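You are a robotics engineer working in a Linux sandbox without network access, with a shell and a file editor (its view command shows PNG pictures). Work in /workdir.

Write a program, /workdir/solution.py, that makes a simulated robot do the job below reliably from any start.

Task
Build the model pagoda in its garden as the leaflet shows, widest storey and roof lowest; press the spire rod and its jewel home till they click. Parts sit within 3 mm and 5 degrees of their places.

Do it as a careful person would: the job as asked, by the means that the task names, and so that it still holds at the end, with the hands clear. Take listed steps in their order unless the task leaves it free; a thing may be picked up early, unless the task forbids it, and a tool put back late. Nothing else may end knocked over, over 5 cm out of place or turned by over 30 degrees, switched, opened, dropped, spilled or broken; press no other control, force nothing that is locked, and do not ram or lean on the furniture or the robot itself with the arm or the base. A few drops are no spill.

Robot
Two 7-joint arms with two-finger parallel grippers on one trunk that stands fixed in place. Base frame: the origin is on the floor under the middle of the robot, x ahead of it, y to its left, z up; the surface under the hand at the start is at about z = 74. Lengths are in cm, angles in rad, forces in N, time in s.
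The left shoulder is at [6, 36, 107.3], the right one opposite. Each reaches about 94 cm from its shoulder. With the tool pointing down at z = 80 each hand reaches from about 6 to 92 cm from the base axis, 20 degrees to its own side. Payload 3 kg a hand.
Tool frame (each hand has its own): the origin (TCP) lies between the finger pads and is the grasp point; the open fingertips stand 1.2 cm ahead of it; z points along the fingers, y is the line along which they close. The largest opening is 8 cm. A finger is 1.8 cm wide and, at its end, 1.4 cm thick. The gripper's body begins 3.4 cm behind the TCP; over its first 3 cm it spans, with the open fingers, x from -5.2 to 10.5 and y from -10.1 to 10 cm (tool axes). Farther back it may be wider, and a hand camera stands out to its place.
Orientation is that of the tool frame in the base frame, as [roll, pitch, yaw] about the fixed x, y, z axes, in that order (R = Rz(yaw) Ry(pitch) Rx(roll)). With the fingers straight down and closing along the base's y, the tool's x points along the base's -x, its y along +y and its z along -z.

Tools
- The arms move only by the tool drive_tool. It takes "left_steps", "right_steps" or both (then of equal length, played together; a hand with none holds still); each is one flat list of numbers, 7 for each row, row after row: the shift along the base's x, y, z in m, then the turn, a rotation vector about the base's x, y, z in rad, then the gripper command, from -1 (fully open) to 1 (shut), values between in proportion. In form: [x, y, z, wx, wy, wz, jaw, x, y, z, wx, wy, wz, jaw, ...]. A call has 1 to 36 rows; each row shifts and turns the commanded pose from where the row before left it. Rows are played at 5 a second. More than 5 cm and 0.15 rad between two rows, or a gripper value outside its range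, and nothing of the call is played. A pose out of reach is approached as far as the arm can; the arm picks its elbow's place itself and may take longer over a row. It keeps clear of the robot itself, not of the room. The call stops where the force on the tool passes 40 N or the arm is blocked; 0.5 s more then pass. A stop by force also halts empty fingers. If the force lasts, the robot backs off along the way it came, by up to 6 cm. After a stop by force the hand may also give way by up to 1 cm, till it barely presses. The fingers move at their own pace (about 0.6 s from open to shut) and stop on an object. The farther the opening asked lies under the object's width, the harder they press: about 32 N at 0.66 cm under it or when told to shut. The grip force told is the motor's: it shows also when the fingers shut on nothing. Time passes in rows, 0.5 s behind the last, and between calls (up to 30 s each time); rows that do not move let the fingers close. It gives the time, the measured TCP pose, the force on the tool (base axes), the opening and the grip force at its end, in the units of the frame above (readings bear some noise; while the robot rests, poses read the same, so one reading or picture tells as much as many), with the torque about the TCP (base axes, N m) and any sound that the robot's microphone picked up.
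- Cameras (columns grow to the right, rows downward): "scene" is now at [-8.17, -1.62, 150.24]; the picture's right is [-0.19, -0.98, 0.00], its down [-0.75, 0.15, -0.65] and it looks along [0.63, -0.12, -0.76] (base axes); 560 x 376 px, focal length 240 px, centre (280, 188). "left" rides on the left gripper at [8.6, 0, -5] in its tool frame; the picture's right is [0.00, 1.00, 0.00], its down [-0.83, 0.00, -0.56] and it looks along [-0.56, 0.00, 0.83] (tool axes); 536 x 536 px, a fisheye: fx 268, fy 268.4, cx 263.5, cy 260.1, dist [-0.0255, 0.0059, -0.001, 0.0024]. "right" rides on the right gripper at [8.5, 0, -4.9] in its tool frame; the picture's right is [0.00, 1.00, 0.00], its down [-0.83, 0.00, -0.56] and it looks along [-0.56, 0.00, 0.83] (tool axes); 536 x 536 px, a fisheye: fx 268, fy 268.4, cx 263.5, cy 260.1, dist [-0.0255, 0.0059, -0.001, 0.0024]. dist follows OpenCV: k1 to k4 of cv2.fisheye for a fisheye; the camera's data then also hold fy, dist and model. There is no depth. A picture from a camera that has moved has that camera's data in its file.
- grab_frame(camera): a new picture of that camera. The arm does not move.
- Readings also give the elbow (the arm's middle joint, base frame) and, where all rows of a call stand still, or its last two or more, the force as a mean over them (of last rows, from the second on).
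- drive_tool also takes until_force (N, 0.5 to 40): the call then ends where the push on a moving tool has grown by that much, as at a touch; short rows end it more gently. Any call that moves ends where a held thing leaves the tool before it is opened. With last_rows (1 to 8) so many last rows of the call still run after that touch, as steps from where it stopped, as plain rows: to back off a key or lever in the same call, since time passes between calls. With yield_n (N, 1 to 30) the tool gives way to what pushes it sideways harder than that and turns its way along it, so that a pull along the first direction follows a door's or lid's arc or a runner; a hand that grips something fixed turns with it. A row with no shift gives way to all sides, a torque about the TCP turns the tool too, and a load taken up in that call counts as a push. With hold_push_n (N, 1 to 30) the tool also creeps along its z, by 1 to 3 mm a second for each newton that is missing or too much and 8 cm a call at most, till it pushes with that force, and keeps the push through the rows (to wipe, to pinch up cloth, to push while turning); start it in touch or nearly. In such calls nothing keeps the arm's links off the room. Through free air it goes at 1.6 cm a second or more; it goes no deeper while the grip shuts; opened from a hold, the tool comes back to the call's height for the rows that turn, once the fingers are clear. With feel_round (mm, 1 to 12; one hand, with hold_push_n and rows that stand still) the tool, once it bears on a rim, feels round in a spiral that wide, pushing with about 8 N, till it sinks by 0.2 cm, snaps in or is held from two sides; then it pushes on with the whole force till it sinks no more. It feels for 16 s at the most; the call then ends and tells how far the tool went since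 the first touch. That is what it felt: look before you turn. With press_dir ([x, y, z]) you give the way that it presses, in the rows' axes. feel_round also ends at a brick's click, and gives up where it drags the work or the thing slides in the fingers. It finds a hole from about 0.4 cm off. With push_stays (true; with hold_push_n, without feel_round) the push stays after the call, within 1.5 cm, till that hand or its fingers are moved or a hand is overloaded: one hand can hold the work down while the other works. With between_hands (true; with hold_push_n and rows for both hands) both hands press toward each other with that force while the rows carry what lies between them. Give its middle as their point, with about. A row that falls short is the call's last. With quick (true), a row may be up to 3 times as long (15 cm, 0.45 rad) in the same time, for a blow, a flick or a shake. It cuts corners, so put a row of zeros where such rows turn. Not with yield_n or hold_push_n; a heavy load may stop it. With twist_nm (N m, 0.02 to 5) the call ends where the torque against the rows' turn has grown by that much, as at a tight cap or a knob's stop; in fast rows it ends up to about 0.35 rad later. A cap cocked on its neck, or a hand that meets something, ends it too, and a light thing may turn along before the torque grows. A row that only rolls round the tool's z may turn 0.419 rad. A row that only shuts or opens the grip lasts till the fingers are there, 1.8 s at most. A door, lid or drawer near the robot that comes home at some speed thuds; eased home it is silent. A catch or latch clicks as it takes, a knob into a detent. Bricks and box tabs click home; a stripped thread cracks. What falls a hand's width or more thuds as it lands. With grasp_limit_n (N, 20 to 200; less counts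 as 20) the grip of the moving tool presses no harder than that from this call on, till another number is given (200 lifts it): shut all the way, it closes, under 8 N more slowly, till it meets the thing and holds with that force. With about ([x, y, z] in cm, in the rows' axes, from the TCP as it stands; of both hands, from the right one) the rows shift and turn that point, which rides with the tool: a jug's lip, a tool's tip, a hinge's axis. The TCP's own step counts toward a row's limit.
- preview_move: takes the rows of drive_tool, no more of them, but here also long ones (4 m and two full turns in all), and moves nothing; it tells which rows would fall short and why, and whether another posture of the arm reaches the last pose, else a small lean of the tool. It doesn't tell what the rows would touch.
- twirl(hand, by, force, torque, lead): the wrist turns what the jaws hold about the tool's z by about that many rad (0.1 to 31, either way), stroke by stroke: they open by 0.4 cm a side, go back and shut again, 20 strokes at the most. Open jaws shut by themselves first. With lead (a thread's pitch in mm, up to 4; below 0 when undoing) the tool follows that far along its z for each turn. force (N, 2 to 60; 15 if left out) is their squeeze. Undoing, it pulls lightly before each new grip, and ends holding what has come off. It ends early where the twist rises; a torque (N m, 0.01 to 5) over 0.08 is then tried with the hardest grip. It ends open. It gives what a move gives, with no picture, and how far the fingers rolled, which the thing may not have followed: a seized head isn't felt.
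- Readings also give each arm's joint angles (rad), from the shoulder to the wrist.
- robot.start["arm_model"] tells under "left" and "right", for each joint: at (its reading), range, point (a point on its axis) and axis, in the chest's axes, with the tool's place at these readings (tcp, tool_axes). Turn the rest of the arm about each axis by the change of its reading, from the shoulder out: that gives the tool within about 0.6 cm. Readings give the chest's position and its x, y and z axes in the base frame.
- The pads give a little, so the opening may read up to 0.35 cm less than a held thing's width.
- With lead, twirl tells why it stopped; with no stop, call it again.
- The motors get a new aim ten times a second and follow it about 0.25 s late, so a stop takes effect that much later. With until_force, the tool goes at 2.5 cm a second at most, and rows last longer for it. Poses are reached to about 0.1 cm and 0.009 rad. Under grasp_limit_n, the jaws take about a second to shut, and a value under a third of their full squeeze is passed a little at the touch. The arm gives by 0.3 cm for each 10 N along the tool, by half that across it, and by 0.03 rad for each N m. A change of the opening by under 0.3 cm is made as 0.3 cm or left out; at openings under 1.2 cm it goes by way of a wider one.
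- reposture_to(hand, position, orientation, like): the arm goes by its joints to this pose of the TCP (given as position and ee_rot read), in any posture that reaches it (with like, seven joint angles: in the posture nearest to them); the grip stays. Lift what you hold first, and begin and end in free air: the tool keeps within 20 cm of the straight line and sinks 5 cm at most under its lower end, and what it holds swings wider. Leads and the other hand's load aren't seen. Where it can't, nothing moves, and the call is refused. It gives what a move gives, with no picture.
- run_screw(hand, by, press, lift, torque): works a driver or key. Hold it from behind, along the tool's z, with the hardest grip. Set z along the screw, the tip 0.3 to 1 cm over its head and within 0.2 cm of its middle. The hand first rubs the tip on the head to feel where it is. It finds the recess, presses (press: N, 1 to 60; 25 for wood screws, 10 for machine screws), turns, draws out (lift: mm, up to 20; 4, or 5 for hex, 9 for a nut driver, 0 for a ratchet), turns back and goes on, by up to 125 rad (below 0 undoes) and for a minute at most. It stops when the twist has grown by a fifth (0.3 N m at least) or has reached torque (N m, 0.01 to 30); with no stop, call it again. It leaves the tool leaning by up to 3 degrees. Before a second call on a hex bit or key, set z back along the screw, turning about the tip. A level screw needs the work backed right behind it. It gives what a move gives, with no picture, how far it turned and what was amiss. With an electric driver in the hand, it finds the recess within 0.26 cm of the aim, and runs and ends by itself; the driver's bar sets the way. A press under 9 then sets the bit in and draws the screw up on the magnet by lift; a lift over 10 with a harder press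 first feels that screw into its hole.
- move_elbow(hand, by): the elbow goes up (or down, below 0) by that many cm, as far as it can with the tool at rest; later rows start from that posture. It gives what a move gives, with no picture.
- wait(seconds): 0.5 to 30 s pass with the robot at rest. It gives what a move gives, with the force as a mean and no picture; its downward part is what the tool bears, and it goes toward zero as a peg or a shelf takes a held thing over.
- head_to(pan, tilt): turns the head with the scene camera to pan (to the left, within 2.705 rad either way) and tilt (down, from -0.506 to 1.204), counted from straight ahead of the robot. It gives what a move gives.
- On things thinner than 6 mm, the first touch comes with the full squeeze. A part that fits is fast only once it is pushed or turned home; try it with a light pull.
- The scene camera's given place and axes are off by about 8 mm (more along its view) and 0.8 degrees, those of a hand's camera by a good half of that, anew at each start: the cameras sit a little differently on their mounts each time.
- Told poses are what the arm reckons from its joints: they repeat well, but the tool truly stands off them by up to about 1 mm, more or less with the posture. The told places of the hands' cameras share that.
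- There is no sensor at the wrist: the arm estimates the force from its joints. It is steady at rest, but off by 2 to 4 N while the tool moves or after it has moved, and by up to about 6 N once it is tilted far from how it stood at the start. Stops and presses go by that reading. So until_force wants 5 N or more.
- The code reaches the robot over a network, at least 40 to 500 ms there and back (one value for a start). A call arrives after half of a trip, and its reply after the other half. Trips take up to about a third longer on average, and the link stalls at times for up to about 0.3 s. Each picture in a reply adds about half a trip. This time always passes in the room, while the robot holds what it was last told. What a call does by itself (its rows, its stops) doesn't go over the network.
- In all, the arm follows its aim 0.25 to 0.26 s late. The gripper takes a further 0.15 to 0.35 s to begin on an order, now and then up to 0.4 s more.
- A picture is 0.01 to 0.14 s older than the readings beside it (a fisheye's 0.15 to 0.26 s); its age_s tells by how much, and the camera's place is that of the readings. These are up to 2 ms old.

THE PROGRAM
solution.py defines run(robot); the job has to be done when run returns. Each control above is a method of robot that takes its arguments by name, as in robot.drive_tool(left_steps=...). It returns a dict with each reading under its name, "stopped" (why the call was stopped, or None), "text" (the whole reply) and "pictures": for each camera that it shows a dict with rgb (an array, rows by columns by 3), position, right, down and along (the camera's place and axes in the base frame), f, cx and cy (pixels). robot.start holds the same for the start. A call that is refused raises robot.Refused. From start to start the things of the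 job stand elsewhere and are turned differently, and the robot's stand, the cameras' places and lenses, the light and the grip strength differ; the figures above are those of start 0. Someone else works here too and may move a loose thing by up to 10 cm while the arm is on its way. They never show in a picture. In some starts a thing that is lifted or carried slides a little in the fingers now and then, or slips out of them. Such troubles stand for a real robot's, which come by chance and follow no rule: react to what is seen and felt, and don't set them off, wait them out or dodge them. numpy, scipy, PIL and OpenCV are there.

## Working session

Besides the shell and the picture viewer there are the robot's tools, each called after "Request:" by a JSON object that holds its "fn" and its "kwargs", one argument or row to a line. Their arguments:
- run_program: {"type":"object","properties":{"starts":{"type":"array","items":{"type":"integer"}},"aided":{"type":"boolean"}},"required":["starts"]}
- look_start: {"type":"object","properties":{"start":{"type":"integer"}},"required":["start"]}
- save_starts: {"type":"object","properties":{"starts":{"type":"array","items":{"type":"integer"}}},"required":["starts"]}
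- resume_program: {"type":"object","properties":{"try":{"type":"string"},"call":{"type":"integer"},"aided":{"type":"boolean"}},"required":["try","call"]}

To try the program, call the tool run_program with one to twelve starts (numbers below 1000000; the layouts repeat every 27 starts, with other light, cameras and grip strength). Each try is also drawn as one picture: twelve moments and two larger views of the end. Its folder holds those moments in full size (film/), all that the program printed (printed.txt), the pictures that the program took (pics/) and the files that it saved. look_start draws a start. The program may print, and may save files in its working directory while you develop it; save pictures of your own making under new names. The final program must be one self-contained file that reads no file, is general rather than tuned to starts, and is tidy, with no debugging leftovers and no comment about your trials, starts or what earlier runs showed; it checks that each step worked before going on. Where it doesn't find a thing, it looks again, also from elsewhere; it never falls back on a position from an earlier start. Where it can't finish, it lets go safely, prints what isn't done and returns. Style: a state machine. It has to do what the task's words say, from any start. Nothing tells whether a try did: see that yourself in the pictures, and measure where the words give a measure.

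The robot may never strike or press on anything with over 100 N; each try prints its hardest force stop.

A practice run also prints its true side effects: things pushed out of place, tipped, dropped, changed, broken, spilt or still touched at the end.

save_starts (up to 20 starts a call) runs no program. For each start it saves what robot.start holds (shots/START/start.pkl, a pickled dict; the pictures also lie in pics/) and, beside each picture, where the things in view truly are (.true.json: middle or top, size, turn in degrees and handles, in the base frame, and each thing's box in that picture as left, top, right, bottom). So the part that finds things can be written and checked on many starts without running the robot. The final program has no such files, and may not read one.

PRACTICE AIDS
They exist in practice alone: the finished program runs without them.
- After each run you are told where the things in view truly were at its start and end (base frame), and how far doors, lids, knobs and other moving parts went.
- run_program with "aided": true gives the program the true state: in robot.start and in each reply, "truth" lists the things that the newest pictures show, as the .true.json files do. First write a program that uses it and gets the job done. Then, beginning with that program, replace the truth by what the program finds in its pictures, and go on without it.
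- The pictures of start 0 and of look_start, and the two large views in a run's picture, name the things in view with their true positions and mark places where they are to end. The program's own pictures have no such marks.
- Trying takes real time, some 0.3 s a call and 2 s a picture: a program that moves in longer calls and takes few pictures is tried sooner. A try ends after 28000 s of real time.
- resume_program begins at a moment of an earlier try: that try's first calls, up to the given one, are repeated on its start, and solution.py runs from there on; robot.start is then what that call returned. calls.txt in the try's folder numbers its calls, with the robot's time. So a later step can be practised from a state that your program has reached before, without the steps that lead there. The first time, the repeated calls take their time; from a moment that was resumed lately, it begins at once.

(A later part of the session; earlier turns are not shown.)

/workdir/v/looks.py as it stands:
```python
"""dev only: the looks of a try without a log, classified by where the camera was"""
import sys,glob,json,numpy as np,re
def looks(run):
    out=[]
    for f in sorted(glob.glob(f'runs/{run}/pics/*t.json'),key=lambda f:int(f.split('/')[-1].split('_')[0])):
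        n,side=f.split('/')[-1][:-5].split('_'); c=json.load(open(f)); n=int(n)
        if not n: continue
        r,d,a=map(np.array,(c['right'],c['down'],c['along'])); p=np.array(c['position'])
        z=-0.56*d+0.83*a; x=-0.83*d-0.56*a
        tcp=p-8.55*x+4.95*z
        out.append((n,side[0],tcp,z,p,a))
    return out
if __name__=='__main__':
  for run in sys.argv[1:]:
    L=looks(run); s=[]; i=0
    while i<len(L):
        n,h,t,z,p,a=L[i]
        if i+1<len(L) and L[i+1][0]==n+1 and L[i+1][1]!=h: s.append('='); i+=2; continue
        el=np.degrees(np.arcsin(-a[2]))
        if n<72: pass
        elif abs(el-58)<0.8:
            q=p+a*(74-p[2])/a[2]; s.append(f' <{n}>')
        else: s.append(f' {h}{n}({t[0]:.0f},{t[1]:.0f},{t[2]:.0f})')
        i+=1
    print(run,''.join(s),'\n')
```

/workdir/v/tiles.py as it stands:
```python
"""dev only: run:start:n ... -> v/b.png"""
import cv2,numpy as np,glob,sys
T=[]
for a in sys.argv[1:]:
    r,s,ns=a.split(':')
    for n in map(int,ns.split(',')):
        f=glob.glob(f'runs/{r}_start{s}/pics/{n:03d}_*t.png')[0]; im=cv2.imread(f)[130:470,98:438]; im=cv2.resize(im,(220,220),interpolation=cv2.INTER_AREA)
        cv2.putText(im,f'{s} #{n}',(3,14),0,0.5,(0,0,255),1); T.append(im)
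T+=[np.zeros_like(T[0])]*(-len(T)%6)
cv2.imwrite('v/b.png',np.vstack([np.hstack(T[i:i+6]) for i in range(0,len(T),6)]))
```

View /workdir/v/b.png

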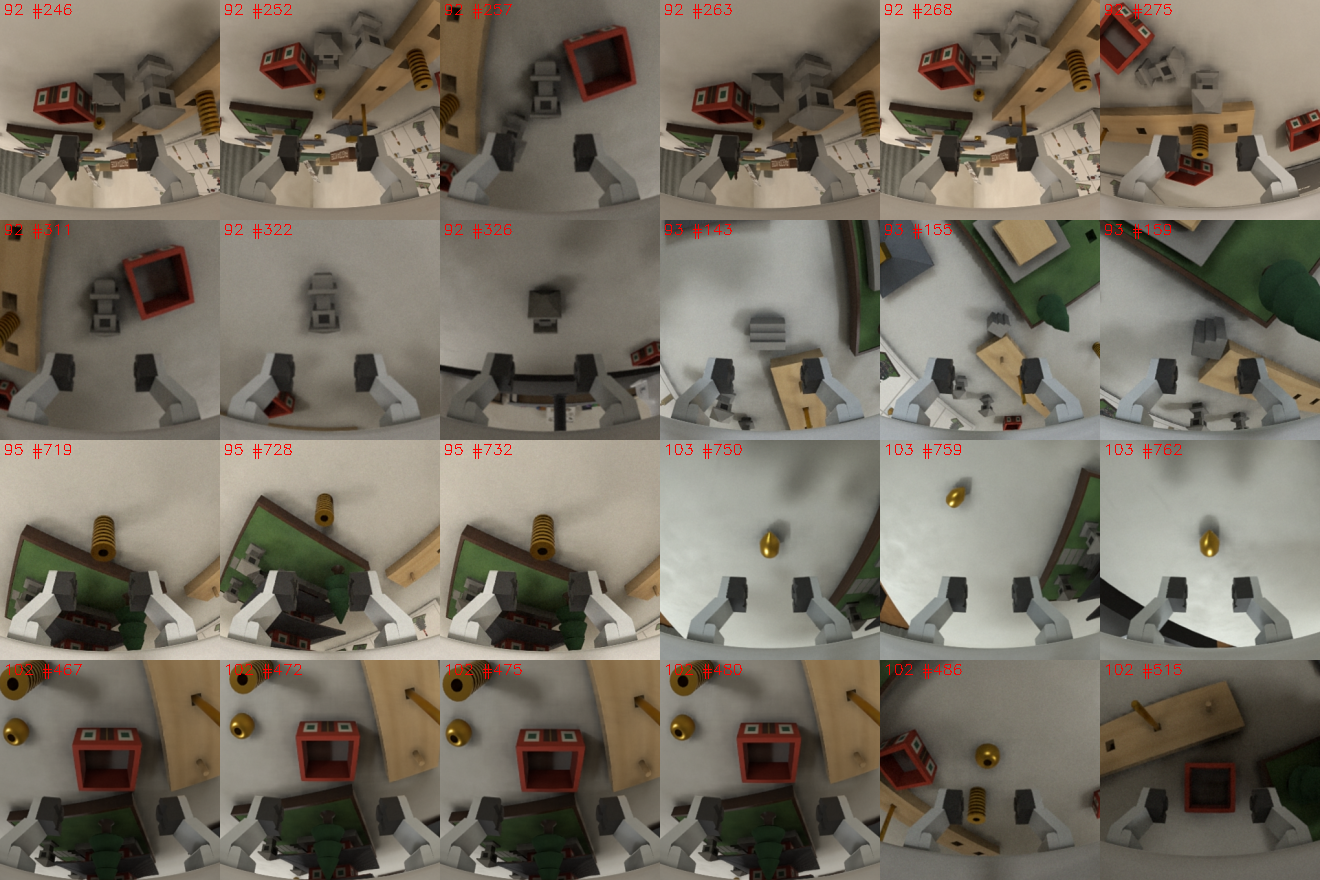

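Request:
{"fn": "run_program", "kwargs": {
  "starts": [104,105,106]
}}

```text
start 104: the program ran to its end; ended at 1513 s after 764 calls; force stops 0; side effects: none; picture: runs/047_start104/film.png
truly, at the start (base frame, cm): widest pagoda storey middle [69.4, 8.8, 75.1], turned 6.0 degrees; widest pagoda roof middle [56.8, -56.8, 75.4], turned 101.0 degrees; wide pagoda storey middle [61.9, -3.3, 75.1], turned 35.0 degrees; wide pagoda roof middle [69.2, -41.2, 75.4], turned -87.0 degrees; middling pagoda storey middle [68.7, 27.6, 75.1], turned -155.0 degrees; middling pagoda roof middle [42.6, -32.7, 75.4], turned -164.0 degrees; narrow pagoda storey middle [86.4, -3.3, 75.1], turned 115.0 degrees; narrow pagoda roof middle [77.5, -58.8, 75.4], turned 7.0 degrees; narrowest pagoda storey middle [42.6, -0.8, 75.1], turned -12.0 degrees; narrowest pagoda roof middle [82.0, -27.5, 76.0], turned -102.0 degrees; model lantern middle [86.9, -10.8, 76.3], turned -34.0 degrees; model lantern middle [49.5, 20.3, 76.3], turned -140.0 degrees; model tree middle [83.9, 23.4, 78.1], turned 116.0 degrees; model stair middle [59.7, 7.0, 75.0], turned -31.0 degrees; spire dome middle [80.6, -15.5, 74.6], turned 130.0 degrees; ring stack middle [84.8, 5.4, 75.7], turned 141.0 degrees
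truly, at the end (base frame, cm): widest pagoda storey middle [67.3, -20.0, 77.7], turned -90.0 degrees; widest pagoda roof middle [67.3, -20.0, 79.5], turned 180.0 degrees; wide pagoda storey middle [67.4, -20.0, 81.0], turned 90.0 degrees; wide pagoda roof middle [67.4, -20.0, 82.8], turned 0.0 degrees; middling pagoda storey middle [67.4, -20.0, 84.3], turned 0.0 degrees; middling pagoda roof middle [67.4, -20.0, 86.1], turned 90.0 degrees; narrow pagoda storey middle [67.4, -20.1, 87.6], turned 0.0 degrees; narrow pagoda roof middle [67.3, -20.1, 89.4], turned 0.0 degrees; narrowest pagoda storey middle [67.3, -20.1, 90.9], turned -90.0 degrees; narrowest pagoda roof middle [67.3, -20.1, 93.3], turned 90.0 degrees; model lantern middle [59.5, -15.5, 77.1], turned -90.0 degrees; model lantern middle [59.5, -24.5, 77.1], turned -180.0 degrees; model tree middle [69.2, -11.6, 78.8], turned 89.0 degrees; model stair middle [61.9, -19.9, 75.6], turned -90.0 degrees; ring stack middle [67.3, -20.1, 98.2], turned 157.0 degrees

start 105: the program ran to its end; ended at 1566 s after 716 calls; force stops 0; side effects: none; picture: runs/047_start105/film.png
truly, at the start (base frame, cm): widest pagoda storey middle [48.1, -5.0, 75.1], turned -113.0 degrees; widest pagoda roof middle [45.5, -60.5, 75.4], turned -78.0 degrees; wide pagoda storey middle [45.8, -37.2, 75.1], turned -57.0 degrees; wide pagoda roof middle [75.0, -48.1, 75.4], turned -166.0 degrees; middling pagoda storey middle [63.7, -3.3, 75.1], turned 155.0 degrees; middling pagoda roof middle [59.2, -47.6, 75.4], turned -88.0 degrees; narrow pagoda storey middle [82.9, -13.5, 75.1], turned -118.0 degrees; narrow pagoda roof middle [62.5, -64.3, 75.4], turned 124.0 degrees; narrowest pagoda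 storey middle [81.2, 6.2, 75.1], turned 86.0 degrees; narrowest pagoda roof middle [74.3, -23.6, 76.0], turned -93.0 degrees; model lantern middle [66.8, 9.7, 76.3], turned 91.0 degrees; model lantern middle [48.6, 10.8, 76.3], turned -54.0 degrees; model tree middle [83.5, -21.3, 78.1], turned 90.0 degrees; model stair middle [84.8, -5.5, 75.0], turned 24.0 degrees; spire dome middle [48.6, -11.9, 74.6], turned -77.0 degrees; ring stack middle [60.7, 13.0, 75.7], turned 92.0 degrees
truly, at the end (base frame, cm): widest pagoda roof middle [62.4, -25.0, 79.5], turned -90.0 degrees; wide pagoda storey middle [62.5, -25.0, 81.0], turned -90.0 degrees; wide pagoda roof middle [62.5, -24.9, 82.8], turned -180.0 degrees; middling pagoda storey middle [62.5, -24.9, 84.3], turned -180.0 degrees; middling pagoda roof middle [62.5, -24.9, 86.1], turned -90.0 degrees; narrow pagoda storey middle [62.5, -25.0, 87.6], turned -90.0 degrees; narrow pagoda roof middle [62.5, -25.0, 89.4], turned -179.0 degrees; narrowest pagoda storey middle [62.5, -25.0, 90.9], turned 1.0 degrees; narrowest pagoda roof middle [62.5, -24.9, 93.3], turned -89.0 degrees; model lantern middle [54.6, -20.4, 77.1], turned 180.0 degrees; model lantern middle [54.6, -29.5, 77.1], turned -91.0 degrees; model tree middle [64.3, -16.6, 78.8], turned 88.0 degrees; model stair middle [57.0, -24.9, 75.6], turned -90.0 degrees; spire dome middle [62.5, -24.9, 95.9], turned 24.0 degrees; ring stack middle [62.5, -24.9, 98.2], turned 138.0 degrees

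start 106: the program ran to its end; ended at 1416 s after 718 calls; force stops 0; side effects: none; picture: runs/047_start106/film.png
truly, at the start (base frame, cm): widest pagoda storey middle [60.2, 12.1, 75.1], turned -109.0 degrees; widest pagoda roof middle [51.8, -52.5, 75.4], turned -95.0 degrees; wide pagoda storey middle [44.4, 13.2, 75.1], turned 171.0 degrees; wide pagoda roof middle [75.7, -43.0, 75.4], turned 66.0 degrees; middling pagoda storey middle [61.9, 22.2, 75.1], turned -75.0 degrees; middling pagoda roof middle [52.0, -39.4, 75.4], turned -179.0 degrees; narrow pagoda storey middle [83.9, 14.5, 75.1], turned 171.0 degrees; narrow pagoda roof middle [77.5, -63.8, 75.4], turned -62.0 degrees; narrowest pagoda storey middle [42.6, -7.3, 75.1], turned -66.0 degrees; narrowest pagoda roof middle [75.1, -27.7, 76.0], turned 177.0 degrees; model lantern middle [82.2, 24.2, 76.3], turned -110.0 degrees; model lantern middle [74.5, -15.2, 76.3], turned -59.0 degrees; model tree middle [50.1, -0.3, 78.1], turned -151.0 degrees; model stair middle [44.8, 2.7, 75.0], turned 91.0 degrees; spire dome middle [80.8, 6.1, 74.6], turned 72.0 degrees; ring stack middle [45.3, -26.1, 75.7], turned 110.0 degrees
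truly, at the end (base frame, cm): widest pagoda roof middle [62.3, -20.0, 79.5], turned 0.0 degrees; wide pagoda storey middle [62.3, -19.9, 81.0], turned -90.0 degrees; wide pagoda roof middle [62.3, -19.9, 82.8], turned 180.0 degrees; middling pagoda storey middle [62.3, -19.9, 84.3], turned 0.0 degrees; middling pagoda roof middle [62.3, -19.9, 86.1], turned 0.0 degrees; narrow pagoda storey middle [62.3, -19.9, 87.6], turned 90.0 degrees; narrow pagoda roof middle [62.3, -19.9, 89.4], turned 0.0 degrees; narrowest pagoda storey middle [62.3, -19.9, 90.9], turned -90.0 degrees; narrowest pagoda roof middle [62.3, -19.9, 93.3], turned 0.0 degrees; model lantern middle [54.5, -15.5, 77.1], turned -90.0 degrees; model lantern middle [54.5, -24.5, 77.1], turned 90.0 degrees; model tree middle [64.2, -11.6, 78.8], turned 180.0 degrees; model stair middle [56.9, -19.9, 75.6], turned -90.0 degrees; ring stack middle [62.3, -20.0, 98.2], turned 43.0 degrees; spire jewel middle [62.3, -19.9, 101.3], turned -45.0 degrees
```

```bash
cd /workdir && export PYTHONPATH=$PYTHONPATH:. && R="047_start104 047_start105 047_start106"; for r in $R; do echo "$r: [$(cat runs/$r/printed.txt)]"; done; python3 endcheck.py $R; python3 v/looks.py $R | sed -E 's/ [lr][0-9]+\((45|73),-?[0-9]+,94\)//g'; cmp solution.py runs/047_start106/solution.py && cmp solution.py runs/045_start80/solution.py && echo "solution.py is the file that was tried"; grep -n "open(\|import \|truth\|pickle" solution.py; grep -n "#" solution.py | grep -v "^.*# ---" | cut -c1-170
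```

```text
047_start104: []
047_start105: []
047_start106: []
047_start104  r82(87,-11,83) r94(46,-15,83) r100(87,-4,81) r112(46,10,81) r116(81,-15,80) r128(55,-42,80) l134(85,10,80) l139(85,9,83) l144(85,9,80) l150(85,9,83) l155(85,9,80) l166(60,17,80) l170(84,23,84) l176(84,23,84)=== r208(60,7,81)=== l247(46,-15,83)=== r283(50,21,83)=== r317(70,9,80)=== r350(57,-57,82)=== r385(62,-3,80)=== r421(69,-41,82)=== l459(69,28,81)=== r499(43,-33,82)=== r535(46,10,80)=== r571(78,-59,82)=== r604(43,-1,80)=== r633(82,-27,83)=== r667(79,-1,83)=== r701(55,-42,80)=== l738(85,5,81)=== l764(60,17,80) l768(60,17,80)=== l805(69,-9,91) l809(70,-9,91) r815(57,-17,93) r818(57,-24,93) 

047_start105  l79(47,-6,86) l84(49,-7,86) r95(85,-5,80) r107(38,5,80) r111(84,-0,80) r124(43,-23,80) r128(84,-21,84) r135(84,-21,84)=== r159(38,5,81)=== r197(67,10,83) r206(55,-20,81) l208(40,-12,87)== r231(49,11,83)=== r264(48,-5,80)=== r297(45,-60,82) r301(44,-53,82)=== r336(46,-37,80)=== r372(75,-48,82)=== r408(64,-3,80)=== r440(59,-48,82)=== r476(83,-13,80)=== r508(63,-64,82) r517(62,-25,93) l519(65,-14,96)== l544(81,6,80)=== r583(74,-23,83)=== r617(75,-6,83)== r647(49,-12,80)=== r682(61,13,81)=== l721(43,-23,80)=== l761(65,-14,91) l764(65,-14,91) r770(52,-22,93) r773(52,-28,93) 

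047_start106  r88(50,-0,84) r95(50,-0,84)=== r126(45,3,81)=== l165(82,24,83)=== r202(75,-15,83)=== r236(60,12,80)=== r268(52,-53,82)=== r302(44,13,80)=== r335(76,-43,82)=== l376(62,22,80)=== r412(52,-39,82)=== l450(84,15,80)=== r485(78,-64,82)=== r519(43,-7,80) r533(60,-20,103) r536(61,-22,103) r539(61,-18,103) r542(62,-20,97)=== r575(75,-28,83)=== r611(73,1,83)=== l651(81,6,80)=== r690(46,-26,81)=== r725(61,1,80)=== l765(64,-9,91) l768(65,-9,91) l771(52,-17,93) l774(52,-23,93) 

solution.py is the file that was tried
5:from contextlib import suppress
6:from dataclasses import dataclass, replace
7:from functools import cached_property, lru_cache
8:from itertools import islice, product
10:import cv2
11:import numpy as np
12:from scipy.spatial import ConvexHull
13:from scipy.spatial.transform import Rotation
150:        self.matt_above = np.inf     # above this height only its contour shows
403:    fold: int                # how many turns about its axis look alike; 0 if it is round
404:    widths: tuple = ()       # width between the pads, closing along its y and, if it differs, along its x
405:    floors: tuple = ()       # the height on it down to which the fingers reach, likewise
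406:    shifts: tuple = (0,)     # how far off its axis the pads may lie
407:    tips: tuple = ()         # the turns about its x and y, from upright, in which it may lie
408:    tumbles: tuple = ()      # those in which it lies only after a fall
410:    most_skew: float = 0.2   # by how much the pads may miss its widest place
411:    most_tilt: float = 2.0   # how far the fingers may lean from its axis
494:# log(R/G) and log(B/G) of each colour, against the table's
806:# Spheres on the forearm: how far back from the wrist, and how far towards the plate on its inner side.
1013:            # The commanded pose lasts from call to call, so only a share of a small miss is made up for.
1166:# The known surfaces against which a patch of each colour stands out.
1213:            # The tree is darker than the lawn.
1216:            # On the table, stone has to be told from shadow by its grain.
1356:        self.handled = set()     # kinds that may have tumbled
1510:FAR, NEAR = 1.2, 0.35       # heights over a slot's mouth at which the load is measured
1512:# In degrees; at -79 the camera just clears the table over a lying tree, and the wrist over a standing one.
1521:    base: "Slot"             # the slot of the part that takes it
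1522:    seat: np.ndarray         # its pose on that part
1523:    depth: float             # how far it slides home
1524:    drop: float = 0.0        # how far above its seat it is let go
1611:            # The other hand's camera is to come near, and to see round parts from the side of a finger.
1945:# Yaw, rise and tilt in degrees of the views round the garden, for the right arm; the left one's are mirrored.
1947:# Where to try next, in x and y, when a part meets the rim of its slot.
1949:# With the tree, the turn of whose peg is hard to see, turns in degrees are tried instead.
2201:            # Fingers that go on closing would squeeze the cone out, should it slide.
2404:                # Its colour gives no clue to it between the platform and the path.
```

View /workdir/v/a.png

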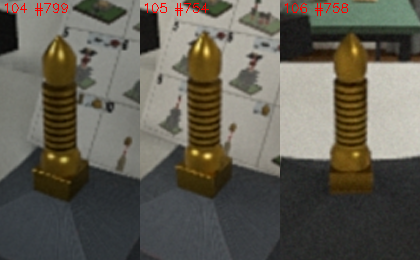

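```bash
cd /workdir && python3 v/tiles.py 047:106:519,533,536,539,542 047:104:134,139,144,150,155,166 047:105:206
```

```text
(no output)
```

View /workdir/v/b.png

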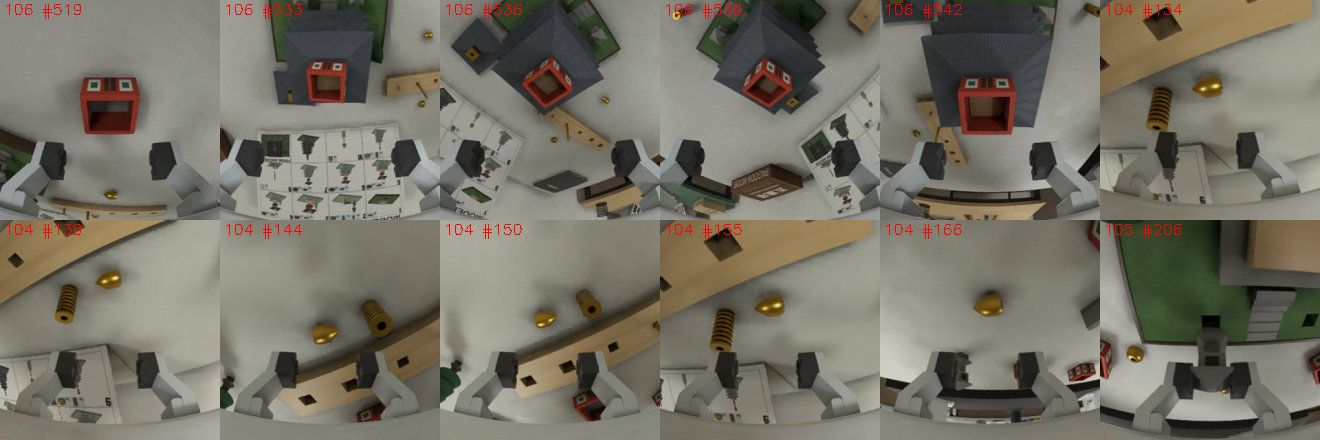

